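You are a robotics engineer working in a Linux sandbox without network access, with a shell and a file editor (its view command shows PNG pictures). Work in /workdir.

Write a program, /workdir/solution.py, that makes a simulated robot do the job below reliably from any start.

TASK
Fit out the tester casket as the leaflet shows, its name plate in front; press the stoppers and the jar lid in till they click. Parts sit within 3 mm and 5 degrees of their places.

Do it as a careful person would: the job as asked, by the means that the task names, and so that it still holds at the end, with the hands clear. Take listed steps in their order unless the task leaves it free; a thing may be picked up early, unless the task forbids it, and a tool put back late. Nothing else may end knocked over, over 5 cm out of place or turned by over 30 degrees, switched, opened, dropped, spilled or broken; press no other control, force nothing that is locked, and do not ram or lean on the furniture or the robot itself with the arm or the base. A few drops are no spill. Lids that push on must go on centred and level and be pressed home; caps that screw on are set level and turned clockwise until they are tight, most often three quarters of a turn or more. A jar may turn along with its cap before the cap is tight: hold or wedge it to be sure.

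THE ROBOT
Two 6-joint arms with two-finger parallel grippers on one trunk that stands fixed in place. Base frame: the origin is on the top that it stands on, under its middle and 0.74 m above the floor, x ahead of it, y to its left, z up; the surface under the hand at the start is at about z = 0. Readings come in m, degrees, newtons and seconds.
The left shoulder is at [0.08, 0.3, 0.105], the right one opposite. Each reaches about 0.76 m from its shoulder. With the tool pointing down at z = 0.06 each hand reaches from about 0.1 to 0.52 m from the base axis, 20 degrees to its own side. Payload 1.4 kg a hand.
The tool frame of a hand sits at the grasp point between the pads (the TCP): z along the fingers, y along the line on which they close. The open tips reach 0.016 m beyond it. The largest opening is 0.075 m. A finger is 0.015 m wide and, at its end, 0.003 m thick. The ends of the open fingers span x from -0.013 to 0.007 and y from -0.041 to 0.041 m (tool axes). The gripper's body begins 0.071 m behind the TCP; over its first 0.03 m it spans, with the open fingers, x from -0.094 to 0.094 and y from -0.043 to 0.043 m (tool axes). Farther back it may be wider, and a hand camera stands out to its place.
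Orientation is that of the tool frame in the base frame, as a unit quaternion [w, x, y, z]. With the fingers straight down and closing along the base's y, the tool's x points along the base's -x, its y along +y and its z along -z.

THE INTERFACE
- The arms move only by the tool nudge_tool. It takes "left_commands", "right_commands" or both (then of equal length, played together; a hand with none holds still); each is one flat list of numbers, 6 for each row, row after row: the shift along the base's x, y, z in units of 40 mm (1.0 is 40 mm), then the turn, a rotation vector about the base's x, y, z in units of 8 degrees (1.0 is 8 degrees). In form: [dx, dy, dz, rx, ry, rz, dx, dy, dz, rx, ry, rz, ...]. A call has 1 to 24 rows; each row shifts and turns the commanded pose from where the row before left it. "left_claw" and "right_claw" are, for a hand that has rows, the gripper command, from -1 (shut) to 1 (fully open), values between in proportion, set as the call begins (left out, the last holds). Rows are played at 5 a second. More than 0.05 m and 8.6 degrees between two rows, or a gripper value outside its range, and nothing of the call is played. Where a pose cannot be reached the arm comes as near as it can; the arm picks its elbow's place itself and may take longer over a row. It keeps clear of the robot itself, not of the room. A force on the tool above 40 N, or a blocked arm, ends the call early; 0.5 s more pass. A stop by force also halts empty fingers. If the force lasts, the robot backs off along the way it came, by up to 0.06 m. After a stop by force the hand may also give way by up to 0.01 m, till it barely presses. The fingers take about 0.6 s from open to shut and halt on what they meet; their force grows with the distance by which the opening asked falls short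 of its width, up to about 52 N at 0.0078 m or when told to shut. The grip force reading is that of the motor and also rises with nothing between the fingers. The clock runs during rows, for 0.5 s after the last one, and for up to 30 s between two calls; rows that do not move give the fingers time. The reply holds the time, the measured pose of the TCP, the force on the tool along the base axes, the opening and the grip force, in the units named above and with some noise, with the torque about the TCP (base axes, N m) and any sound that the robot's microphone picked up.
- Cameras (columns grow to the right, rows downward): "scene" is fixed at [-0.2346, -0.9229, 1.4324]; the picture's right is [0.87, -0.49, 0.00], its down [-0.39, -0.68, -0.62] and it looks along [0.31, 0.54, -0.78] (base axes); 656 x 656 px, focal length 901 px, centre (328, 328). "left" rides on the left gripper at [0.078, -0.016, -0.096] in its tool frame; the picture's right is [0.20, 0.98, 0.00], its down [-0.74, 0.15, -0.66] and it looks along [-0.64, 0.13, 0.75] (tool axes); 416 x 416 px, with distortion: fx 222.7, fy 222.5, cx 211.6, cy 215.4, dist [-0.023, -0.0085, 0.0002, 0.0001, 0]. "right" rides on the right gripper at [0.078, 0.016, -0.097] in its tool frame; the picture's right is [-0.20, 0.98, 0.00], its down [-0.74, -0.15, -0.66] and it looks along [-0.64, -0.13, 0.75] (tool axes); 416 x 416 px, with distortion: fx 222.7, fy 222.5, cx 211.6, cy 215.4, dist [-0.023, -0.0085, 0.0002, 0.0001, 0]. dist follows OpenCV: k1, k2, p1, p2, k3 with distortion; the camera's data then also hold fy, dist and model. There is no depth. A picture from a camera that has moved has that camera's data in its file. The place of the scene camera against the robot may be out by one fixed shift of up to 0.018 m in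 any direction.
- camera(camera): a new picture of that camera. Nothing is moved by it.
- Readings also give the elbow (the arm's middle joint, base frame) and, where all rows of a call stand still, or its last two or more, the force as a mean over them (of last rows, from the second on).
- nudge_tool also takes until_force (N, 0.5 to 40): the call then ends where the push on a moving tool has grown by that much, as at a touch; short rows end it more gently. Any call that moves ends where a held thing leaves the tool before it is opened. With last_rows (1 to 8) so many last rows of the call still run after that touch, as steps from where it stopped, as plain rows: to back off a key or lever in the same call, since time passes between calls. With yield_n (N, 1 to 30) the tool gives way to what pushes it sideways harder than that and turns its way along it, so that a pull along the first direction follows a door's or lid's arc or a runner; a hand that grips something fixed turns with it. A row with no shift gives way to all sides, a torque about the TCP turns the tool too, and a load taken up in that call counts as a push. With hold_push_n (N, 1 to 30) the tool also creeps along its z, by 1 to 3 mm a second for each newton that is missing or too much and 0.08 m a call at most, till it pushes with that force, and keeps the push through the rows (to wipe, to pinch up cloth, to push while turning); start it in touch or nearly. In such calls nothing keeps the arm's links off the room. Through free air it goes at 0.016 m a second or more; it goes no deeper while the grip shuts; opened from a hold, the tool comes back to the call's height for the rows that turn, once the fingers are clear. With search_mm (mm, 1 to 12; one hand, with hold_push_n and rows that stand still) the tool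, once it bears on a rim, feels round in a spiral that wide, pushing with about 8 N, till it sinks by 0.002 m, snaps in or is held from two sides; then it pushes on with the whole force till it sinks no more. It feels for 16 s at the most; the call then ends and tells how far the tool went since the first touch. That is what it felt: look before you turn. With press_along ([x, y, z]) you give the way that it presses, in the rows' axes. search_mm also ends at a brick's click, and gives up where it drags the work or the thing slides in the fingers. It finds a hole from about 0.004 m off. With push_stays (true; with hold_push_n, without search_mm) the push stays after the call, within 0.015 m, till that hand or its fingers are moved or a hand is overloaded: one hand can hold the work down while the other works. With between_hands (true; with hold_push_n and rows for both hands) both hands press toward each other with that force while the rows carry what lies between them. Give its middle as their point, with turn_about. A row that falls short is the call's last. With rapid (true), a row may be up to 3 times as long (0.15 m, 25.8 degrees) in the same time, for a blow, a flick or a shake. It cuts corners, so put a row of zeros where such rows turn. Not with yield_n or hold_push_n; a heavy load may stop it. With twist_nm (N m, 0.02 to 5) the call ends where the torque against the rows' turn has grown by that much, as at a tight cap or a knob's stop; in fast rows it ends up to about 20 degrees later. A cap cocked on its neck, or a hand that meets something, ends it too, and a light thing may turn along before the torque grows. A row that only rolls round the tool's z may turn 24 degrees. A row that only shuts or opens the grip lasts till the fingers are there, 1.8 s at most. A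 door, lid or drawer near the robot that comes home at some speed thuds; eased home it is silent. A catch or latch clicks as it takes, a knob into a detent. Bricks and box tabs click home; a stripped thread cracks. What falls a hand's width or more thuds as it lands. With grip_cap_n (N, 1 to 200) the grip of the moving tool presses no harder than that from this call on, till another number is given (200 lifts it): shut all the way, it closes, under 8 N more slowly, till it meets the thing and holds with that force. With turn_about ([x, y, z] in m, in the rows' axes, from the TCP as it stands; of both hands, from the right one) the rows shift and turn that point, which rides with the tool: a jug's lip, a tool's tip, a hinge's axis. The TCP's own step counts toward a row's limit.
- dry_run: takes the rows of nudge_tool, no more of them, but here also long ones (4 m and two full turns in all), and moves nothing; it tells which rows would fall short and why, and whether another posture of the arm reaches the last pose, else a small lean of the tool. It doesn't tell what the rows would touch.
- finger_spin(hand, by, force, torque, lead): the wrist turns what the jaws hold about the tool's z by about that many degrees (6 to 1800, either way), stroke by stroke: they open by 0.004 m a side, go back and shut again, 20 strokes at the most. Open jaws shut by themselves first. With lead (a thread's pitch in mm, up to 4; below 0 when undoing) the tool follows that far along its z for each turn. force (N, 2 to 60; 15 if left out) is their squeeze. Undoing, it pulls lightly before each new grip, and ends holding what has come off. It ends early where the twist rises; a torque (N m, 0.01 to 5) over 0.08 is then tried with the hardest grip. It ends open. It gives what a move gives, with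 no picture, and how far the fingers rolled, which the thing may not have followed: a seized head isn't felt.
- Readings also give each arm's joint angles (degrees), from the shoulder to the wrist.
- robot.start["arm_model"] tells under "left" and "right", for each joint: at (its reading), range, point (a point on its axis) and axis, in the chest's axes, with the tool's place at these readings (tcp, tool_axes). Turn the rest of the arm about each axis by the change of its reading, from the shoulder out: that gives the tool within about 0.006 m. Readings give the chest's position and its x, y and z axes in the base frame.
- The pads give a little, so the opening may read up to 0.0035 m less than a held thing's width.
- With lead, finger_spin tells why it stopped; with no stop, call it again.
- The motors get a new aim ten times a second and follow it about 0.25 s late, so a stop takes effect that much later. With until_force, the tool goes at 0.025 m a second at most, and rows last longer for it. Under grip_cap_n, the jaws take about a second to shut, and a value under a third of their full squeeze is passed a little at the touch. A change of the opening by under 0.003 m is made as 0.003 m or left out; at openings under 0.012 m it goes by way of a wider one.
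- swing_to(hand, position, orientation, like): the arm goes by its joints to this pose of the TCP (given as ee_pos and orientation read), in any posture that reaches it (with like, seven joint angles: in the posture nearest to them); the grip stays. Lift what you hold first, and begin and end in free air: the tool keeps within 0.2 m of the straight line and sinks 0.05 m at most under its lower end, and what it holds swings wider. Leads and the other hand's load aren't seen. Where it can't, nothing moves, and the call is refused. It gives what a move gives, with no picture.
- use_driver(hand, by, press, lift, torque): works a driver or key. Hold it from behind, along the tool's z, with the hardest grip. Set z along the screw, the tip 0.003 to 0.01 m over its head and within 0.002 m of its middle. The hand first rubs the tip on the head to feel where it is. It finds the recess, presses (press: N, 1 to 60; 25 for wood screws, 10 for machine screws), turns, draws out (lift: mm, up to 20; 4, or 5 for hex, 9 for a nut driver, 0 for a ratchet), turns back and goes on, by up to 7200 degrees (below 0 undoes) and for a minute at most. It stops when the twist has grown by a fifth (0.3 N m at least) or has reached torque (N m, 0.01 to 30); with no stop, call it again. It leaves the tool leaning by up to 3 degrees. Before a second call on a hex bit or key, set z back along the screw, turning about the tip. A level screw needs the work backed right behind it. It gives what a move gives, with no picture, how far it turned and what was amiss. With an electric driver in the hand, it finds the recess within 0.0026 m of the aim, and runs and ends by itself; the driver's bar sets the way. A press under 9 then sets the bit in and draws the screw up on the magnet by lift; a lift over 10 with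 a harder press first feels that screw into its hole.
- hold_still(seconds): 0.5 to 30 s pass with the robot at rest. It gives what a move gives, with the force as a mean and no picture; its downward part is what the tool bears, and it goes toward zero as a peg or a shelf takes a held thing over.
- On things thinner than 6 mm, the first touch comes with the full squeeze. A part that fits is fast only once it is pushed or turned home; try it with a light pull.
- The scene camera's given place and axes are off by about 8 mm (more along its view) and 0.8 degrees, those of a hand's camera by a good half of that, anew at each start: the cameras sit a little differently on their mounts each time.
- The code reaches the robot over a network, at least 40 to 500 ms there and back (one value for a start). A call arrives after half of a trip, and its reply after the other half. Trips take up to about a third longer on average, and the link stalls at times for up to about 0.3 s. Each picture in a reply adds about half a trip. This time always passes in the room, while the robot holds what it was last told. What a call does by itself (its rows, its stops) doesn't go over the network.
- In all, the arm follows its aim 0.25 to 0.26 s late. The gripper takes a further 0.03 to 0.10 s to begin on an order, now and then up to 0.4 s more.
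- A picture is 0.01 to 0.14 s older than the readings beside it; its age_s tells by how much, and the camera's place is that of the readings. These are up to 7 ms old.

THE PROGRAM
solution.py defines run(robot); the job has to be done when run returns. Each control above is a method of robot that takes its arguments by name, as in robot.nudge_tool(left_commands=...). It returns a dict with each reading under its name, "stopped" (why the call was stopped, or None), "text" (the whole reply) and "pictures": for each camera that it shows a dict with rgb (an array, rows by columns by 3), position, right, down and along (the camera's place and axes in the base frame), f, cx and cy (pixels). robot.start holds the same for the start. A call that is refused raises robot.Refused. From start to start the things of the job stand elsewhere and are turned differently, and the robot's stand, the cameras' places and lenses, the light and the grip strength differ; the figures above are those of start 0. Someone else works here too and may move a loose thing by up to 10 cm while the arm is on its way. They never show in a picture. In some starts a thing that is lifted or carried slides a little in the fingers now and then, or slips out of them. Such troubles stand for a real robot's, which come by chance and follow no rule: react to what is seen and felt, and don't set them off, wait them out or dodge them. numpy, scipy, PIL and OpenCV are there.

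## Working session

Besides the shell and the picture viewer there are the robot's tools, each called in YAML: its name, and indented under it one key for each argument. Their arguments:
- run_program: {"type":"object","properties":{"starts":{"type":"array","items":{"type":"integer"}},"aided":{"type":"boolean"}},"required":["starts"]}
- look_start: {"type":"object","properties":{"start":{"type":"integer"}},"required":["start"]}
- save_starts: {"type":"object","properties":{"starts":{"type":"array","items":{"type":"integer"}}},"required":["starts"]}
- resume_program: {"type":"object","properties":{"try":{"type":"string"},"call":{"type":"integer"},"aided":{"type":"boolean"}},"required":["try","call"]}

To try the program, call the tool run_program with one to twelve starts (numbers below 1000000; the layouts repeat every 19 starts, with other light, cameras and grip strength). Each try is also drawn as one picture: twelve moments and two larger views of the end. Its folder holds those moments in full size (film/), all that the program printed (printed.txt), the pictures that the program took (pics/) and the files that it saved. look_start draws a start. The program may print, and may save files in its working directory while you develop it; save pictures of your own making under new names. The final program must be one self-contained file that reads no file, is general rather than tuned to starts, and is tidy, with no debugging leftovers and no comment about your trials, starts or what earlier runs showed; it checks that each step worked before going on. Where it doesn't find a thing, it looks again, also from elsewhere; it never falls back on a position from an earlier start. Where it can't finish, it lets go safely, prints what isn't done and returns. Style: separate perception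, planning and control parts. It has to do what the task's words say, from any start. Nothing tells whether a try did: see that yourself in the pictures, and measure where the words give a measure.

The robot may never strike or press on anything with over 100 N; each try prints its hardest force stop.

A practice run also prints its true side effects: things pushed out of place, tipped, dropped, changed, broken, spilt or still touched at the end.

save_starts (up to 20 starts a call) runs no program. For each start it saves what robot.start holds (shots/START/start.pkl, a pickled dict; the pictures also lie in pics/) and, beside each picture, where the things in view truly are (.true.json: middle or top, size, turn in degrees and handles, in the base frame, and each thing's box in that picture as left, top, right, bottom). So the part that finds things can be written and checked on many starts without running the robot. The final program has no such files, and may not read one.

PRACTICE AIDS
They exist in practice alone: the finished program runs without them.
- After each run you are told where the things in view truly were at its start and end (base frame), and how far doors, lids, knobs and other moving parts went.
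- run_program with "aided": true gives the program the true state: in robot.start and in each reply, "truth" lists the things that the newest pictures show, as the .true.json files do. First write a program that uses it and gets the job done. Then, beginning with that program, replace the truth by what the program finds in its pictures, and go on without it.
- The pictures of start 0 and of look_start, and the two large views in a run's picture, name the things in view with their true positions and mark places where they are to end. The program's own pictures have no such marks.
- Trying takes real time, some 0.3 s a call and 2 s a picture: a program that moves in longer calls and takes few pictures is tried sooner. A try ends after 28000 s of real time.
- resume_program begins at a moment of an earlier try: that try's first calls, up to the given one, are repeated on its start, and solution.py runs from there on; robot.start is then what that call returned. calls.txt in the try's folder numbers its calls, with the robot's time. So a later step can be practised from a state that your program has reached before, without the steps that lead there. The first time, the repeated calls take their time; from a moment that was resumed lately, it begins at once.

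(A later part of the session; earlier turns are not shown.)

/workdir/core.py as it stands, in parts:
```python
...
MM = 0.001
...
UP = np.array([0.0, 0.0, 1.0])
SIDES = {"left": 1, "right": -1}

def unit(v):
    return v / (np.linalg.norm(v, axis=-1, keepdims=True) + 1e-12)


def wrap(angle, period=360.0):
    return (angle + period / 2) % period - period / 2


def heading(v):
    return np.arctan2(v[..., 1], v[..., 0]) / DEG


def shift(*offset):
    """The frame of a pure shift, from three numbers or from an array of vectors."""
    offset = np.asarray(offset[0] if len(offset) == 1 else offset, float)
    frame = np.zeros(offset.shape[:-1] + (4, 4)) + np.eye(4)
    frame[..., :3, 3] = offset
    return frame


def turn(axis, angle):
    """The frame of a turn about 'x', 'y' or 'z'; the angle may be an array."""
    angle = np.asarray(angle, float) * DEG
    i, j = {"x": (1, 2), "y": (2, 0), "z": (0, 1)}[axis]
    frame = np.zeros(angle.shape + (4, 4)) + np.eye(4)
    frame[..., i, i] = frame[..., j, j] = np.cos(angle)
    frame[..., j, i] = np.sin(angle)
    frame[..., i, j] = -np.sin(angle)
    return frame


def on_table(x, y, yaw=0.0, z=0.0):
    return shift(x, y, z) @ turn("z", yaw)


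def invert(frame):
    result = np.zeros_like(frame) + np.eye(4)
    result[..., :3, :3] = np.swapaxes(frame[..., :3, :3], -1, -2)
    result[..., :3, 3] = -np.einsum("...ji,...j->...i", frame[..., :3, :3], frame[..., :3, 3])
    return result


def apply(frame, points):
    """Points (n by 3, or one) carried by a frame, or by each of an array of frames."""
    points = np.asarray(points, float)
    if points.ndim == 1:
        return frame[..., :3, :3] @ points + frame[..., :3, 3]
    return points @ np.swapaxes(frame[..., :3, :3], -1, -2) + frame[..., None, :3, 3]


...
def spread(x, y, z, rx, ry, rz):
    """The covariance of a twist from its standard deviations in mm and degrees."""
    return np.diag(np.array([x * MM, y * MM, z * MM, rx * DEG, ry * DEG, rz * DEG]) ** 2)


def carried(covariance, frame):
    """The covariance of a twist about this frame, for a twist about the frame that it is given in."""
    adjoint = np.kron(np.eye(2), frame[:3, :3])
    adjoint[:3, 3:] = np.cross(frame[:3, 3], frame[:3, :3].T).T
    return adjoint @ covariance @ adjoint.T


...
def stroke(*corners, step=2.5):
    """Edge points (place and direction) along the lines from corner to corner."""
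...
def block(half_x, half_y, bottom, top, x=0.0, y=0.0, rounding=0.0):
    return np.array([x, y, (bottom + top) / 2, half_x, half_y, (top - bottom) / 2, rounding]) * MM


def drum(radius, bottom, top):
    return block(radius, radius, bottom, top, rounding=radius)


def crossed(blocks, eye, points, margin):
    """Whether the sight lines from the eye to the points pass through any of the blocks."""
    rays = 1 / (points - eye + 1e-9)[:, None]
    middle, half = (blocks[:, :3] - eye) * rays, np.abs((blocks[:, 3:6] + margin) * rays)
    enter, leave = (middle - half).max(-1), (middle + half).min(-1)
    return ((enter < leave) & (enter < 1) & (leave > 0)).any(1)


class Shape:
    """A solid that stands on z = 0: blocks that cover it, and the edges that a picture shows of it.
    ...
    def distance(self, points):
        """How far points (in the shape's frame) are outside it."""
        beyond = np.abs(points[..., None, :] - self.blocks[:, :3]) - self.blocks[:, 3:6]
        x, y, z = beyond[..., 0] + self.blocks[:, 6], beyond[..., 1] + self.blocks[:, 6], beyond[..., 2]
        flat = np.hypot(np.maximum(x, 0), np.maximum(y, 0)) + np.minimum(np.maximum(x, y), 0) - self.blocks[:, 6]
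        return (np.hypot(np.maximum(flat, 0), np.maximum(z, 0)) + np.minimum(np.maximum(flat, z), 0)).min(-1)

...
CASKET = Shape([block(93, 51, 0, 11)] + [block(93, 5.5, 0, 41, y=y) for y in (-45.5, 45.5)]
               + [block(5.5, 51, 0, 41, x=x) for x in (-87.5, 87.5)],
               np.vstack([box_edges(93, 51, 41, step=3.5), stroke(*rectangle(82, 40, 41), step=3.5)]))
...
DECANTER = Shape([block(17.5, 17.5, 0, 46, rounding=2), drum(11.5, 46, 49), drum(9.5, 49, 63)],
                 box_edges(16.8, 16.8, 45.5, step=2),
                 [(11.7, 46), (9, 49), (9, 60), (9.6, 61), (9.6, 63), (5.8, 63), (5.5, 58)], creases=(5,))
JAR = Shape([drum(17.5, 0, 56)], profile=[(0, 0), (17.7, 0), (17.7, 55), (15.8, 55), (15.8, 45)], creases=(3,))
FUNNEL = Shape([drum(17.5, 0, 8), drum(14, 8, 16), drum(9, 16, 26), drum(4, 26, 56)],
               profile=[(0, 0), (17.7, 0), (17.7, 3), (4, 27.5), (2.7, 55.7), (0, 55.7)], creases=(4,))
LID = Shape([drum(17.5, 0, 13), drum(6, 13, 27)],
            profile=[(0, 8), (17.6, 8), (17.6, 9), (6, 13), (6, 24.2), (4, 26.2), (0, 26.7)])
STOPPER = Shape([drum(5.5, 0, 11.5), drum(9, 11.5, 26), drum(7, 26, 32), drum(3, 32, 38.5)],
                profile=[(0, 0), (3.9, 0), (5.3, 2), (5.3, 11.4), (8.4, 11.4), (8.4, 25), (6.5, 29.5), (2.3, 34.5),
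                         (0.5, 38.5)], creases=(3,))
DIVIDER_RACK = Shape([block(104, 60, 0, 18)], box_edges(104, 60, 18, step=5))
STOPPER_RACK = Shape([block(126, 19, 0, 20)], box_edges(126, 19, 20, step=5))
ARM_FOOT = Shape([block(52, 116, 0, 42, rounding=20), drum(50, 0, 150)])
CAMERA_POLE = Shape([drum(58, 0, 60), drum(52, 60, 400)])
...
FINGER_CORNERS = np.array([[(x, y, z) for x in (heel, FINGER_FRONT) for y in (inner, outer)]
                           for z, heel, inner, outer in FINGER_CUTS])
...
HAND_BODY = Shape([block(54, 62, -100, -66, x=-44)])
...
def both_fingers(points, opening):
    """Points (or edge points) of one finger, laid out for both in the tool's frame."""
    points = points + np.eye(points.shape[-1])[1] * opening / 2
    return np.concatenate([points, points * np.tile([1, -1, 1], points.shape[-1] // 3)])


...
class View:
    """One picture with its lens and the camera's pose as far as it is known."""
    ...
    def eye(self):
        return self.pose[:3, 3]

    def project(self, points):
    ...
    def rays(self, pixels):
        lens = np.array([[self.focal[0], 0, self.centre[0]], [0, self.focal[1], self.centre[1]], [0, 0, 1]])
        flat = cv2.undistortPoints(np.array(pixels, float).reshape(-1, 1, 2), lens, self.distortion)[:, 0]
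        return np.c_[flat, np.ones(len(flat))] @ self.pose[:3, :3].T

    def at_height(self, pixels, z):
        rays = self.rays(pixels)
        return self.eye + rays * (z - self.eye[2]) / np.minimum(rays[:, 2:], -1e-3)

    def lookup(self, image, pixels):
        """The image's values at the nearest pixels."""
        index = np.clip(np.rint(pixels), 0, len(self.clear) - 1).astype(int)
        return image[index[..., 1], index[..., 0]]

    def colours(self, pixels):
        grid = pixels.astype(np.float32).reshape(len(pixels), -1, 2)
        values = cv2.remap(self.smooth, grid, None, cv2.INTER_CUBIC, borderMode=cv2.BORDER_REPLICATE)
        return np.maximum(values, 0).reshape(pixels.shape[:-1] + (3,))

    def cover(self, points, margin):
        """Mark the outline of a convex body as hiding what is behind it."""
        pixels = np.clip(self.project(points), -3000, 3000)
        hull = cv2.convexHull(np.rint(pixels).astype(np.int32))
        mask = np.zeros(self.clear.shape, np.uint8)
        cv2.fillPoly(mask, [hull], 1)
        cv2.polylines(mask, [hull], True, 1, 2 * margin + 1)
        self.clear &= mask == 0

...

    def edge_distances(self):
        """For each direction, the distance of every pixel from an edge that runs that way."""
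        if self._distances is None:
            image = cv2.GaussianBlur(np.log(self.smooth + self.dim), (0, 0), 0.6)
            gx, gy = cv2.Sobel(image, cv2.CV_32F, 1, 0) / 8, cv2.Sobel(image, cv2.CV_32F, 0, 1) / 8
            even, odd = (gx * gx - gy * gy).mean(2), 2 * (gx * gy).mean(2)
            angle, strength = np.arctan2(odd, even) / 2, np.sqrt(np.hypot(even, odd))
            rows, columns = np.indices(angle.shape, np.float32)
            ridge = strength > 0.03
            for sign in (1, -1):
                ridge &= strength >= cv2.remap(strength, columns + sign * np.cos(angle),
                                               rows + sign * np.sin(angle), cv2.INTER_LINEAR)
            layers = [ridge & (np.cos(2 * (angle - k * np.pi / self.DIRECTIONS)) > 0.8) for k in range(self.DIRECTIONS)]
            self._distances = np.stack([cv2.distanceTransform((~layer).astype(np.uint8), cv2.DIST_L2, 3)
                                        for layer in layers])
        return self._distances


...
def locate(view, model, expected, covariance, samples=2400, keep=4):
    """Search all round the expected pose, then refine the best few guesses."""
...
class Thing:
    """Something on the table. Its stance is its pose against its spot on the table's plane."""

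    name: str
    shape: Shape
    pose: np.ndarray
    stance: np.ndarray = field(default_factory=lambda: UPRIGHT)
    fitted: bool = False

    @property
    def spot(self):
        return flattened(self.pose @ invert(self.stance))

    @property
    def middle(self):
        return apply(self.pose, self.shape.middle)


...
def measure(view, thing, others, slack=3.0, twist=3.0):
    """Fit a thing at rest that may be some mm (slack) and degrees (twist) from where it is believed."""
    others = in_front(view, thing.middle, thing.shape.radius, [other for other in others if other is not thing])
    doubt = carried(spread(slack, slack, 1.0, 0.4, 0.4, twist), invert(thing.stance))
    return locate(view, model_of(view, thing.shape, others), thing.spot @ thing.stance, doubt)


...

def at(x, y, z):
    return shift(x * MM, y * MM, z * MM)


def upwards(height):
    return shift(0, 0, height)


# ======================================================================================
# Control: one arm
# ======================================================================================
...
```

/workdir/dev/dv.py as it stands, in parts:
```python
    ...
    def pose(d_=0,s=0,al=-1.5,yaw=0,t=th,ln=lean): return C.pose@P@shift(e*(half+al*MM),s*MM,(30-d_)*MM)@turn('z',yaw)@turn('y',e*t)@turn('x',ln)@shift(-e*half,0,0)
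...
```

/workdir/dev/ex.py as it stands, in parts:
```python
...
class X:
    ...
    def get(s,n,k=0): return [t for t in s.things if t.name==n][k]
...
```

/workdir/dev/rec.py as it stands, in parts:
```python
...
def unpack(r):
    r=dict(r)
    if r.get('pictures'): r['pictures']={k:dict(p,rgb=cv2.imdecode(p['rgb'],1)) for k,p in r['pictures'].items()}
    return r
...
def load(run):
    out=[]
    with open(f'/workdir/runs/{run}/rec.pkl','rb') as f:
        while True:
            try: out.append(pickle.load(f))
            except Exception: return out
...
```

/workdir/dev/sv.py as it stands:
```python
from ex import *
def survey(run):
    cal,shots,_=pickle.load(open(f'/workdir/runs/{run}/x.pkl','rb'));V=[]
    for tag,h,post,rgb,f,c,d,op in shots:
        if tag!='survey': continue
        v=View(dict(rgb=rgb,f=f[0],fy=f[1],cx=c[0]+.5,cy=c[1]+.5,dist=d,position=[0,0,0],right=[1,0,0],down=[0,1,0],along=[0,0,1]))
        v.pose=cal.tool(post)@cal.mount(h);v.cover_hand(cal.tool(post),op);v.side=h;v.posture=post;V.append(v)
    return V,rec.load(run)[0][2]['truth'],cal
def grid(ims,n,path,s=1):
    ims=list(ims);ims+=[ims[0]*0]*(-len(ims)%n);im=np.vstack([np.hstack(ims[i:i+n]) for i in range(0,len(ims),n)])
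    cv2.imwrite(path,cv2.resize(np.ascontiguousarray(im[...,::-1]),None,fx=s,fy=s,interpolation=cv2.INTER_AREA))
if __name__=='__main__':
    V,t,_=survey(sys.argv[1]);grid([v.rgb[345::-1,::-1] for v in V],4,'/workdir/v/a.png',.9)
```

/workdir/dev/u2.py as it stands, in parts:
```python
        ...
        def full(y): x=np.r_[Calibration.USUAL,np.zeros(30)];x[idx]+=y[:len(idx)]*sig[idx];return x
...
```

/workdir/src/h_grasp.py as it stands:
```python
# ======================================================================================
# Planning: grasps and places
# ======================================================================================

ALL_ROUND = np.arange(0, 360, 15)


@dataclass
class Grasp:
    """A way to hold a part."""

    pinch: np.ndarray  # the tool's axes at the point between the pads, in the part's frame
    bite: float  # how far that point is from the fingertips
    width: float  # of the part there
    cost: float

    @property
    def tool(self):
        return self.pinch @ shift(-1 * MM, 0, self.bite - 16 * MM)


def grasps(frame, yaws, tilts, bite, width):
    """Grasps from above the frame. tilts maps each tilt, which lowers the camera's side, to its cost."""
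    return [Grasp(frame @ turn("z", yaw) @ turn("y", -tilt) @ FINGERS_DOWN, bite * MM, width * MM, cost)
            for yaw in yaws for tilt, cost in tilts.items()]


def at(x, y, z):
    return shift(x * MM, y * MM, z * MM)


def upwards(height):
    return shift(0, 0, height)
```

View /workdir/v/a.png

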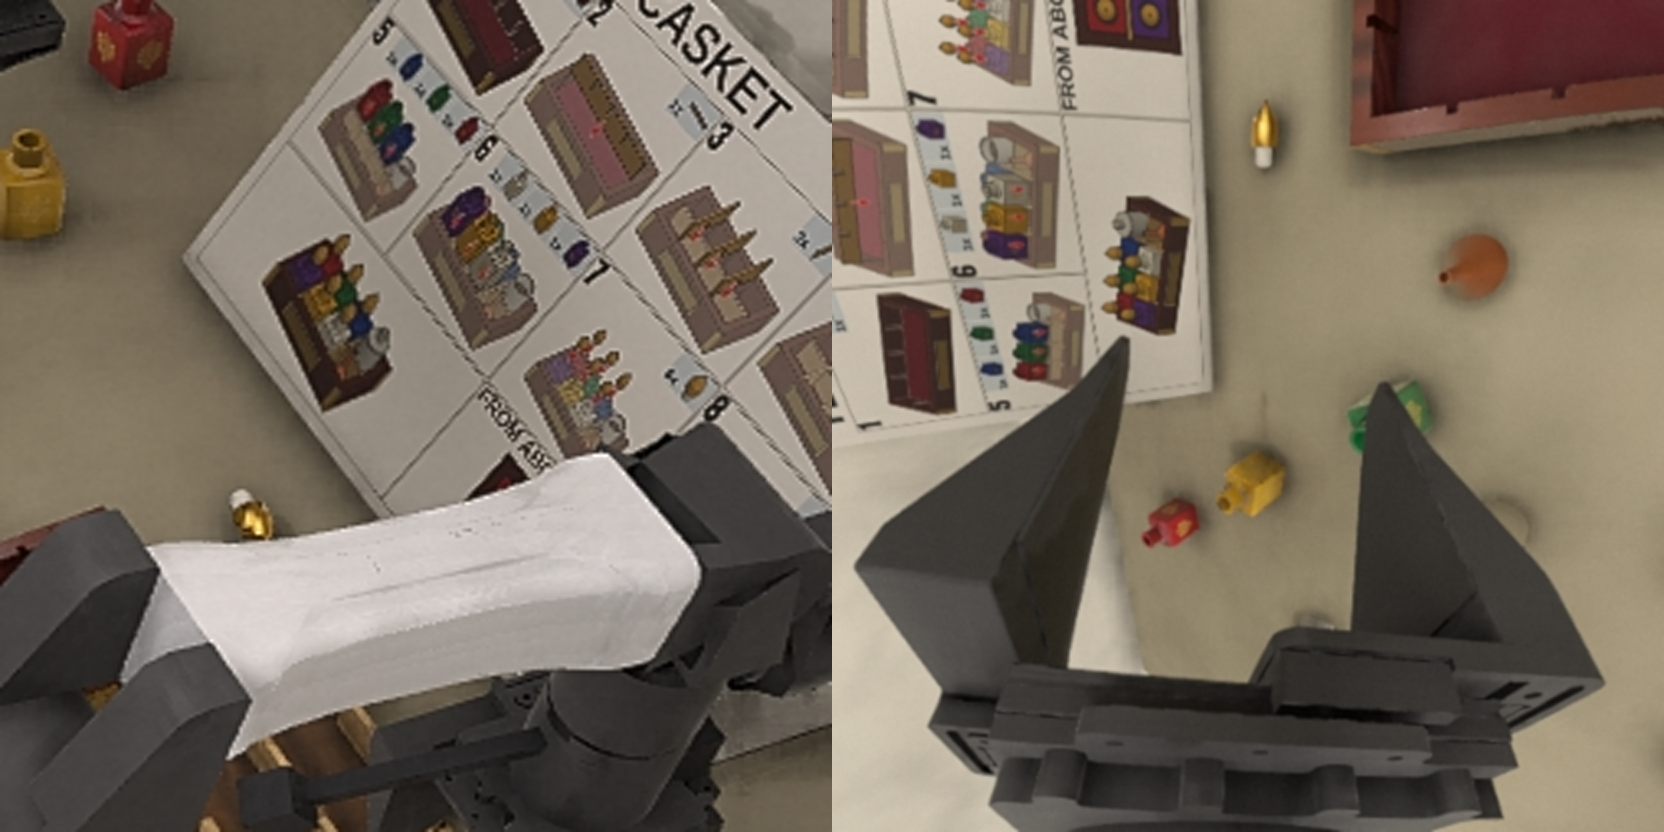

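```bash
cd /workdir/dev; cat > b9.py <<'E'
from sv import *
V,tr,cal=survey('016_start28');v=V[12]
c,e=v.at_height([[189,195.5],[182,0]],0.0);u=unit(e-c);r=v.rays([[0,222]])[0];p=v.eye+r*((c-v.eye)@u)/(r@u);w=unit(p-c);print(c,u,w,np.degrees(np.arccos(w[2])))
S,T=np.meshgrid(np.arange(-.02,.46,.001),np.arange(.36,-.02,-.001));P=c+S[...,None]*u+T[...,None]*w
s=View(rec.unpack(rec.load('016_start28')[0][2])['pictures']['scene'])
grid([(x.colours(x.project(P))*x.lookup(x.clear,x.project(P))[...,None]).astype(np.uint8) for x in(V[12],V[4],s)],3,'/workdir/v/a.png')
E
python3 b9.py
```

```text
[0.571 0.213 0.   ] [-0.015 -1.     0.   ] [ 0.506 -0.007  0.863] 30.389684710626604
```

View /workdir/v/a.png

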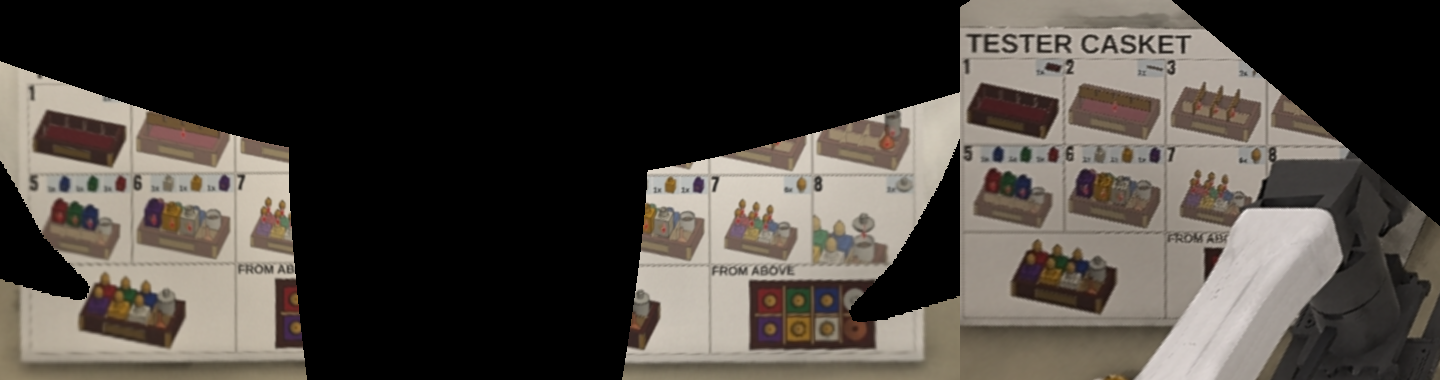

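```bash
cd /workdir
python3 - <<'E'
p='src/b_shapes.py';s=open(p).read()
s=s.replace('''ARM_FOOT =''','''LEAFLET = Shape([block(80 - 0.29 * low, 215, low, high, x=80 + 0.29 * low)
                 for low, high in itertools.pairwise((0, 20, 50, 90, 140, 200, 270))],
                stroke((60, 212, 104), (0, 212, 0), (0, -212, 0), (60, -212, 104), step=5))
ARM_FOOT =''')
open(p,'w').write(s)
E
cat > src/e_bench.py <<'E'
# ======================================================================================
# Perception: measuring a thing whose place is roughly known
# ======================================================================================

UPRIGHT = np.eye(4)
IN_DIVIDER_RACK = at(0, 0, 7)
IN_STOPPER_RACK = at(0, 0, 9)
LYING_STOPPER = at(0, 0, 9) @ turn("y", -90) @ at(0, 0, -18)


def flattened(frame):
    return on_table(frame[0, 3], frame[1, 3], heading(frame[:3, 0]))


@dataclass(eq=False)
class Thing:
    """Something on the table. Its stance is its pose against its spot on the table's plane."""

    name: str
    shape: Shape
    pose: np.ndarray = None  # None while it has not been found
    stance: np.ndarray = field(default_factory=lambda: UPRIGHT)
    place: np.ndarray = None  # its pose against the casket, once it is in there

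    @property
    def spot(self):
        return flattened(self.pose @ invert(self.stance))

    @property
    def middle(self):
        return apply(self.pose, self.shape.middle)


def in_front(view, thing, others):
    """Those of the others that may stand between the camera and the thing."""
    way, result = thing.middle - view.eye, []
    for other in others:
        share = np.clip((other.middle - view.eye) @ way / (way @ way), 0, 1)
        miss = np.linalg.norm(other.middle - view.eye - share * way)
        if other is not thing and miss < other.shape.radius + thing.shape.radius:
            result.append(other)
    return result


def unhidden(view, points, others):
    """Which of the points lie in the clear part of the picture, with none of the others before them."""
    seen = view.lookup(view.clear, view.project(points))
    for other in others:
        local = invert(other.pose)
        seen[seen] = ~crossed(other.shape.blocks, apply(local, view.eye), apply(local, points[seen]), -0.5 * MM)
    return seen


def model_of(view, thing, others):
    """A function from the thing's pose to its edge points that can be seen in the view."""
    others = in_front(view, thing, others)

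    def model(pose):
        edges = thing.shape.edges(apply(invert(pose), view.eye))
        return edges[unhidden(view, apply(pose, edges[:, :3]), others)]

    return model


def measure(view, thing, others, slack=3.0, twist=3.0):
    """Fit a thing at rest that may be some mm (slack) and degrees (twist) from where it is believed."""
    doubt = carried(spread(slack, slack, 0.8, 0.3, 0.3, twist), invert(thing.stance))
    return locate(view, model_of(view, thing, others), thing.spot @ thing.stance, doubt)
E
cat > src/f_find.py <<'E'
# ======================================================================================
# Perception: finding the things
# ======================================================================================

# Ranges of hue, saturation and value, in a picture that is balanced on the table's colour.
TABLE_COLOUR = np.array([1.08, 1.05, 0.87])
PAINTS = {
    "red": ((-14, 11), (0.5, 2), (0.35, 9)), "green": ((100, 175), (0.2, 2), (0.2, 9)),
    "blue": ((200, 246), (0.25, 2), (0.2, 9)), "purple": ((250, 305), (0.18, 2), (0.2, 9)),
    "yellow": ((37, 62), (0.58, 2), (0.45, 9)), "white": ((-180, 400), (-1, 0.125), (0.62, 9)),
    "gold": ((38, 64), (0.4, 2), (0.45, 9)), "copper": ((14, 33), (0.48, 2), (0.35, 9)),
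    "dark": ((-180, 400), (-1, 2), (-1, 0.47)), "rosewood": ((-25, 21), (0.25, 0.75), (0.1, 1.3)),
    "wood": ((22, 42), (0.33, 0.7), (0.25, 9)),
}
GRID = 3 * MM
TABLE_GRID = np.stack(np.meshgrid(np.arange(-0.07, 0.72, GRID), np.arange(-0.63, 0.63, GRID), indexing="ij"), -1)


@dataclass
class Sign:
    """How a thing shows from above: flat patches of paint (None is the colour in its name)."""

    stance: np.ndarray
    patches: list
    yaws: np.ndarray = (0,)  # the turns of the patches to try
    twist: float = 1.0  # how far its true turn may be from theirs


SIGNS = {
    CASKET: [Sign(UPRIGHT, [("rosewood", block(93, 51, 30, 30))], np.arange(0, 180, 5), 4)],
    LEAFLET: [Sign(UPRIGHT, [("white", block(25, 212, 5, 5, x=25))], np.arange(-20, 21, 2), 2)],
    DIVIDER_RACK: [Sign(UPRIGHT, [("wood", block(104, 60, 18, 18))], np.arange(0, 180, 4), 3)],
    STOPPER_RACK: [Sign(UPRIGHT, [("wood", block(126, 19, 18, 18))], np.arange(0, 180, 3), 2)],
    DECANTER: [Sign(UPRIGHT, [(None, drum(17, 30, 30))], twist=25)],
    JAR: [Sign(UPRIGHT, [("dark", drum(14, 54, 54))])],
    FUNNEL: [Sign(UPRIGHT, [("copper", drum(15, 6, 6))])],
    LID: [Sign(UPRIGHT, [("white", drum(16, 10, 10))])],
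    STOPPER: [Sign(LYING_STOPPER, [("gold", block(10, 7, 10, 10, x=-3, rounding=5)),
                                   ("white", block(4, 4, 10, 10, x=12))], np.arange(0, 360, 15), 10)],
}


def table_colour(views):
    points = np.c_[TABLE_GRID[40:190:3, 15:-15:3].reshape(-1, 2), np.zeros(50 * 130)]
    colours = np.vstack([view.lookup(view.smooth, view.project(points[unhidden(view, points, ())])) for view in views])
    greys = colours.mean(1, keepdims=True) + 1
    return np.median(colours / greys, 0) * np.median(greys)


def painted(view, paint):
    """How well each pixel has the paint."""
    balanced = (view.smooth / view.table_colour * TABLE_COLOUR).astype(np.float32)
    hue, saturation, value = cv2.split(cv2.cvtColor(balanced, cv2.COLOR_RGB2HSV))
    match = np.ones_like(hue)
    for level, (low, high), soft in zip((wrap(hue - 145) + 145, saturation, value), PAINTS[paint], (4, 0.05, 0.1)):
        match *= np.clip(0.5 + np.minimum(level - low, high - level) / soft, 0, 1)
    return match


def paint_share(views, points, paint, others):
    """The share of the paint where the views show the points, and in how many views that is."""
    seen = [view.lookup(painted(view, paint), view.project(points[unhidden(view, points, others)])) for view in views]
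    count = sum(map(len, seen))
    return sum(map(np.sum, seen)) / max(count, 1), count / len(points)


def paint_map(views, paint, level, others):
    """For each cell of the table's grid at a level, the share of the views in which it has the paint."""
    points = np.c_[TABLE_GRID.reshape(-1, 2), np.full(TABLE_GRID.size // 2, level)]
    total, weights = np.zeros(len(points)), np.full(len(points), 1e-3)
    for view in views:
        free = view.clear.copy()
        for other in others:
            free &= ~view.outline(apply(other.pose, other.shape.corners), 1)
        cells = np.flatnonzero(unit(points - view.eye) @ view.pose[:3, 2] > 0.6)
        pixels = view.project(points[cells])
        weight = view.lookup(free, pixels) * unit(view.eye - points[cells])[:, 2] ** 3
        total[cells] += weight * view.lookup(painted(view, paint), pixels)
        weights[cells] += weight
    return (total / (weights + 0.03)).reshape(TABLE_GRID.shape[:2]).astype(np.float32)


def likely_spots(views, thing, sign, others, count):
    """The spots where the sign's patches fit best, with none of their paint round them."""
    scores = np.zeros((len(sign.yaws),) + TABLE_GRID.shape[:2], np.float32)
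    for paint, patch in sign.patches:
        shares = paint_map(views, paint or thing.name.split()[0], patch[2], others)
        reach = int((np.linalg.norm(np.abs(patch[:2]) + patch[3:5]) + 0.016) / GRID)
        cells = np.stack(np.mgrid[-reach:reach + 1, -reach:reach + 1, :1], -1)[:, :, 0] * GRID + patch[2] * UP
        for score, yaw in zip(scores, sign.yaws):
            away = Shape([patch]).distance(apply(turn("z", -yaw), cells))
            inside, around = away < 1e-6, (away > 5 * MM) & (away < 14 * MM)
            score += cv2.filter2D(shares, -1, inside / inside.sum() - around / around.sum()) / len(sign.patches)
    best = scores.max(0)
    peaks = np.argwhere((best == ndimage.maximum_filter(best, 9)) & (best > 0.1))
    peaks = sorted(map(tuple, peaks), key=lambda peak: -best[peak])[:count]
    return [(best[peak], on_table(*TABLE_GRID[peak], sign.yaws[scores[:, peak[0], peak[1]].argmax()])) for peak in peaks]


def confirm(views, thing, others, twist):
    """Fit the thing in the views that show most of it; gives the share of its edges that they bear out."""

    def worth(view):
        shown = unhidden(view, apply(thing.pose, thing.shape.skin), in_front(view, thing, others)).mean()
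        return shown**2 * np.sqrt(abs(unit(view.eye - thing.middle)[2])) / np.linalg.norm(view.eye - thing.middle)

    ranked = sorted(((worth(view), index) for index, view in enumerate(views)), reverse=True)
    supports, slack = [], 6.0
    for value, index in ranked[:3]:
        if value > max(0.3 * ranked[0][0], 0.1):
            fit = measure(views[index], thing, others, slack, twist)
            supports.append(fit.support * min(1.0, fit.count / 25))
            if supports[-1] > 0.5 and slack > 2.5:
                thing.pose, slack, twist = flattened(fit.pose @ invert(thing.stance)) @ thing.stance, 2.5, min(twist, 4)
    return (max(supports) + np.mean(supports)) / 2 if supports else 0.0


def overlaps(thing, others):
    points = apply(thing.pose, 0.8 * thing.shape.skin + 0.2 * thing.shape.middle)
    return any(other.shape.distance(apply(invert(other.pose), points)).min() < -MM for other in others)


def find(views, missing, others):
    """Look for things that are all alike, and give the best places found to as many of them as there are."""
    found = []
    for sign in SIGNS[missing[0].shape]:
        for score, spot in likely_spots(views, missing[0], sign, others, 2 * len(missing) + 2):
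            guess = Thing(missing[0].name, missing[0].shape, spot @ sign.stance, sign.stance)
            support = confirm(views, guess, others, sign.twist)
            note("find", guess.name, guess.spot[:2, 3], heading(guess.spot[:3, 0]), score, support)
            if support > 0.5 and score + support > 0.85:
                found.append((score + 1.5 * support, guess))
    missing, others = list(missing), list(others)
    for _, guess in sorted(found, key=lambda entry: -entry[0]):
        if missing and not overlaps(guess, others):
            others.append(missing.pop(0))
            others[-1].pose, others[-1].stance = guess.pose, guess.stance
E
python3 - <<'E'
p='/workdir/src/c_vision.py';s=open(p).read()
i=s.index("    def cover(self");j=s.index("    def edge_distances")
s=s[:i]+'''    def outline(self, points, margin):
        """The pixels that a convex body covers; none if it reaches behind the camera."""
        mask = np.zeros(self.clear.shape, np.uint8)
        points = points[unit(points - self.eye) @ self.pose[:3, 2] > 0.1]
        if len(points):
            hull = cv2.convexHull(np.rint(self.project(points)).astype(np.int32))
            cv2.polylines(cv2.fillPoly(mask, [hull], 1), [hull], True, 1, 2 * margin + 1)
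        return mask > 0

    def cover_hand(self, tool, opening):
        for piece in both_fingers(np.concatenate([FINGER_CORNERS[:-1], FINGER_CORNERS[1:]], 1) * MM, opening):
            self.clear &= ~self.outline(apply(tool, piece), 2)
        self.clear &= ~self.outline(apply(tool, HAND_BODY.corners), 4)
        self.clear[345:] = False

'''+s[j:]
s=s.replace('"""The pixels that a convex body covers; none if it reaches behind the camera."""','"""The pixels that a convex body covers."""')
open(p,'w').write(s)
p='/workdir/src/h_grasp.py';s=open(p).read();i=s.index("def at(x");open(p,'w').write(s[:i].rstrip()+'\n')
p='/workdir/src/a_base.py';s=open(p).read()
s=s.replace('''def turn(axis, angle):''','''def at(x, y, z):
    """The frame of a shift in mm."""
    return shift(x * MM, y * MM, z * MM)


def upwards(height):
    return shift(0, 0, height)


def turn(axis, angle):''')
s=s.replace('''def unit(v):''','''def note(*items):  # DEV
    pass  # DEV


def unit(v):''')
open(p,'w').write(s)
E
python3 build.py; cd dev; cat > c1.py <<'E'
from sv import *
import core,time
for run in sys.argv[1:]:
    V,tr,cal=survey(run)
    for h in SIDES:
        c=table_colour([v for v in V if v.side==h])
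        for v in V:
            if v.side==h: v.table_colour=c
    log=[];core.note=lambda *a:log.append(a)
    K=[Thing('pole',Shape([drum(58,0,60),drum(30,60,200)]),np.eye(4))]+[Thing('foot',Shape([block(38,102,0,6),drum(42,0,130)]),on_table(.06,.3*k)) for k in(1,-1)]
    groups=[[Thing('casket',CASKET)],[Thing('leaflet',LEAFLET)],[Thing('divider rack',DIVIDER_RACK)],[Thing('stopper rack',STOPPER_RACK)]]+[[Thing(c+' decanter',DECANTER)] for c in('red','green','blue','purple','yellow','white')]+[[Thing('jar',JAR)],[Thing('funnel',FUNNEL)],[Thing('lid',LID)],[Thing('stopper',STOPPER) for _ in range(6)]]
    t0=time.time();print(run)
    for g in groups:
        log.clear();find(V,g,K);K+=[t for t in g if t.pose is not None];out=''
        for t in g:
            m=[x for x in tr if x['name'].endswith(t.name)]
            if t.pose is None: out+=' MISSING'
            elif m: x=min(m,key=lambda x:np.linalg.norm(t.spot[:2,3]-x['centre'][:2]));e=np.linalg.norm(t.spot[:2,3]-x['centre'][:2])*1e3;out+=' %.0fmm/%.0f'%(e,wrap(heading(t.spot[:3,0])-x['yaw'],{DECANTER:90,CASKET:180,STOPPER:360}.get(t.shape,1))) if e<30 else ' ?'
        print('  ',g[0].name,out,'|',' '.join('%.2f/%.2f'%(a[4],a[5]) for a in log))
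    print('   time',time.time()-t0)
E
python3 c1.py 016_start28 016_start4 016_start31 016_start15
```

```text
016_start28
   casket  1mm/0 | 0.91/0.97 0.20/0.11 0.20/0.10 0.20/0.11
   leaflet  | 0.42/1.00 0.35/0.94 0.28/0.47 0.24/0.43
   divider rack  | 0.88/0.87 0.32/0.15 0.32/0.18 0.17/0.29
   stopper rack  | 0.86/0.84 0.10/0.12 0.10/0.17
   red decanter  1mm/1 | 0.46/0.82 0.28/0.29 0.23/0.46 0.19/0.28
   green decanter  1mm/2 | 0.67/0.67
   blue decanter  3mm/2 | 0.68/0.71
   purple decanter  4mm/1 | 0.72/0.76
   yellow decanter  1mm/-3 | 0.60/0.74 0.55/0.76 0.26/0.33 0.25/0.38
   white decanter  1mm/0 | 0.79/0.79 0.76/0.44 0.68/0.00 0.33/0.39
   jar  3mm/0 | 0.79/0.81 0.19/0.37 0.16/0.37 0.14/0.15
   funnel  2mm/0 | 0.86/0.79
   lid  | 0.95/0.78 0.15/0.16 0.15/0.37 0.13/0.45
   stopper  ? 3mm/1 ? 2mm/0 2mm/0 ? | 0.85/0.84 0.83/0.78 0.82/0.78 0.80/0.83 0.79/0.81 0.70/0.81 0.46/0.70 0.44/0.64 0.40/0.62 0.39/0.63 0.38/0.64 0.29/0.50 0.26/0.29 0.26/0.24
   time 14.069382429122925
016_start4
   casket  2mm/0 | 0.83/0.93 0.15/0.39 0.12/0.39 0.12/0.28
   leaflet  | 0.45/1.00 0.38/0.94 0.20/0.43 0.19/0.38
   divider rack  | 0.89/0.84 0.30/0.33 0.30/0.31 0.27/0.50
   stopper rack  | 0.86/0.95 0.11/0.24 0.11/0.16 0.10/0.36
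   red decanter  2mm/-0 | 0.86/0.71
   green decanter  2mm/-0 | 0.86/0.77
   blue decanter  2mm/-1 | 0.80/0.77
   purple decanter  1mm/-6 | 0.75/0.76
   yellow decanter  2mm/-2 | 0.53/0.75 0.28/0.37 0.27/0.48 0.24/0.41
   white decanter  0mm/-0 | 0.68/0.79 0.45/0.33 0.31/0.05 0.29/0.36
   jar  1mm/0 | 0.74/0.68 0.19/0.58 0.14/0.31 0.14/0.26
   funnel  | 0.79/0.76
   lid  | 0.66/0.83 0.23/0.30 0.17/0.70 0.17/0.46
   stopper  4mm/-1 1mm/2 1mm/-0 ? 1mm/1 ? | 0.87/0.85 0.86/0.74 0.85/0.85 0.85/0.97 0.74/0.95 0.67/0.81 0.48/0.67 0.43/0.60 0.42/0.65 0.40/0.64 0.32/0.72 0.31/0.49 0.30/0.42 0.28/0.49
   time 13.408434629440308
016_start31
   casket  3mm/0 | 0.87/0.93 0.16/0.36 0.12/0.47 0.11/0.39
   leaflet  | 0.42/1.00 0.35/0.94 0.27/0.67 0.17/0.97
   divider rack  | 0.90/0.88 0.53/0.50 0.48/0.42 0.38/0.41
   stopper rack  | 0.87/0.84 0.11/0.19 0.10/0.17 0.10/0.13
   red decanter  1mm/-6 | 0.75/0.79
   green decanter  | 0.60/0.71 0.30/0.73
   blue decanter  3mm/-2 | 0.73/0.78
   purple decanter  3mm/-3 | 0.77/0.76
   yellow decanter  4mm/-2 | 0.61/0.81 0.31/0.47 0.27/0.36 0.26/0.27
   white decanter  3mm/-0 | 0.75/0.85 0.57/0.29 0.52/0.19 0.46/0.46
   jar  4mm/0 | 0.73/0.36 0.68/0.84 0.67/0.15 0.33/0.41
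   funnel  4mm/-0 | 0.88/0.85
   lid  | 0.96/0.86 0.19/0.16 0.18/0.30 0.14/0.61
   stopper  6mm/1 4mm/0 ? 2mm/-2 3mm/-0 ? | 0.83/0.92 0.75/0.88 0.74/0.91 0.73/0.96 0.70/0.91 0.66/0.88 0.36/0.63 0.36/0.60 0.36/0.65 0.34/0.70 0.33/0.64 0.32/0.66 0.25/0.39 0.25/0.18
   time 14.02848505973816
016_start15
   casket  1mm/-0 | 0.83/0.96 0.21/0.41 0.21/0.48 0.16/0.36
   leaflet  | 0.40/1.00 0.34/0.94 0.29/0.77 0.28/0.81
   divider rack  | 0.85/0.89 0.51/0.54 0.48/0.53 0.41/0.58
   stopper rack  | 0.83/0.92 0.11/0.37 0.11/0.19 0.10/0.27
   red decanter  3mm/-1 | 0.75/0.79
   green decanter  2mm/3 | 0.70/0.80
   blue decanter  1mm/-1 | 0.85/0.89
   purple decanter  2mm/1 | 0.74/0.74
   yellow decanter  0mm/1 | 0.79/0.79 0.19/0.30 0.19/0.36 0.18/0.42
   white decanter  1mm/-4 | 0.77/0.48 0.71/0.86 0.57/0.09 0.49/0.07
   jar  2mm/0 | 0.94/0.85 0.15/0.52 0.14/0.54 0.13/0.17
   funnel  1mm/0 | 0.87/0.90
   lid  | 0.94/0.89 0.24/0.43 0.22/0.44 0.17/0.33
   stopper  ? 5mm/0 2mm/0 3mm/-0 ? ? | 0.80/0.96 0.79/0.85 0.79/0.93 0.79/0.92 0.78/0.86 0.78/0.81 0.41/0.66 0.41/0.66 0.40/0.75 0.39/0.64 0.37/0.65 0.37/0.72 0.30/0.00 0.28/0.10
   time 13.534808158874512
```

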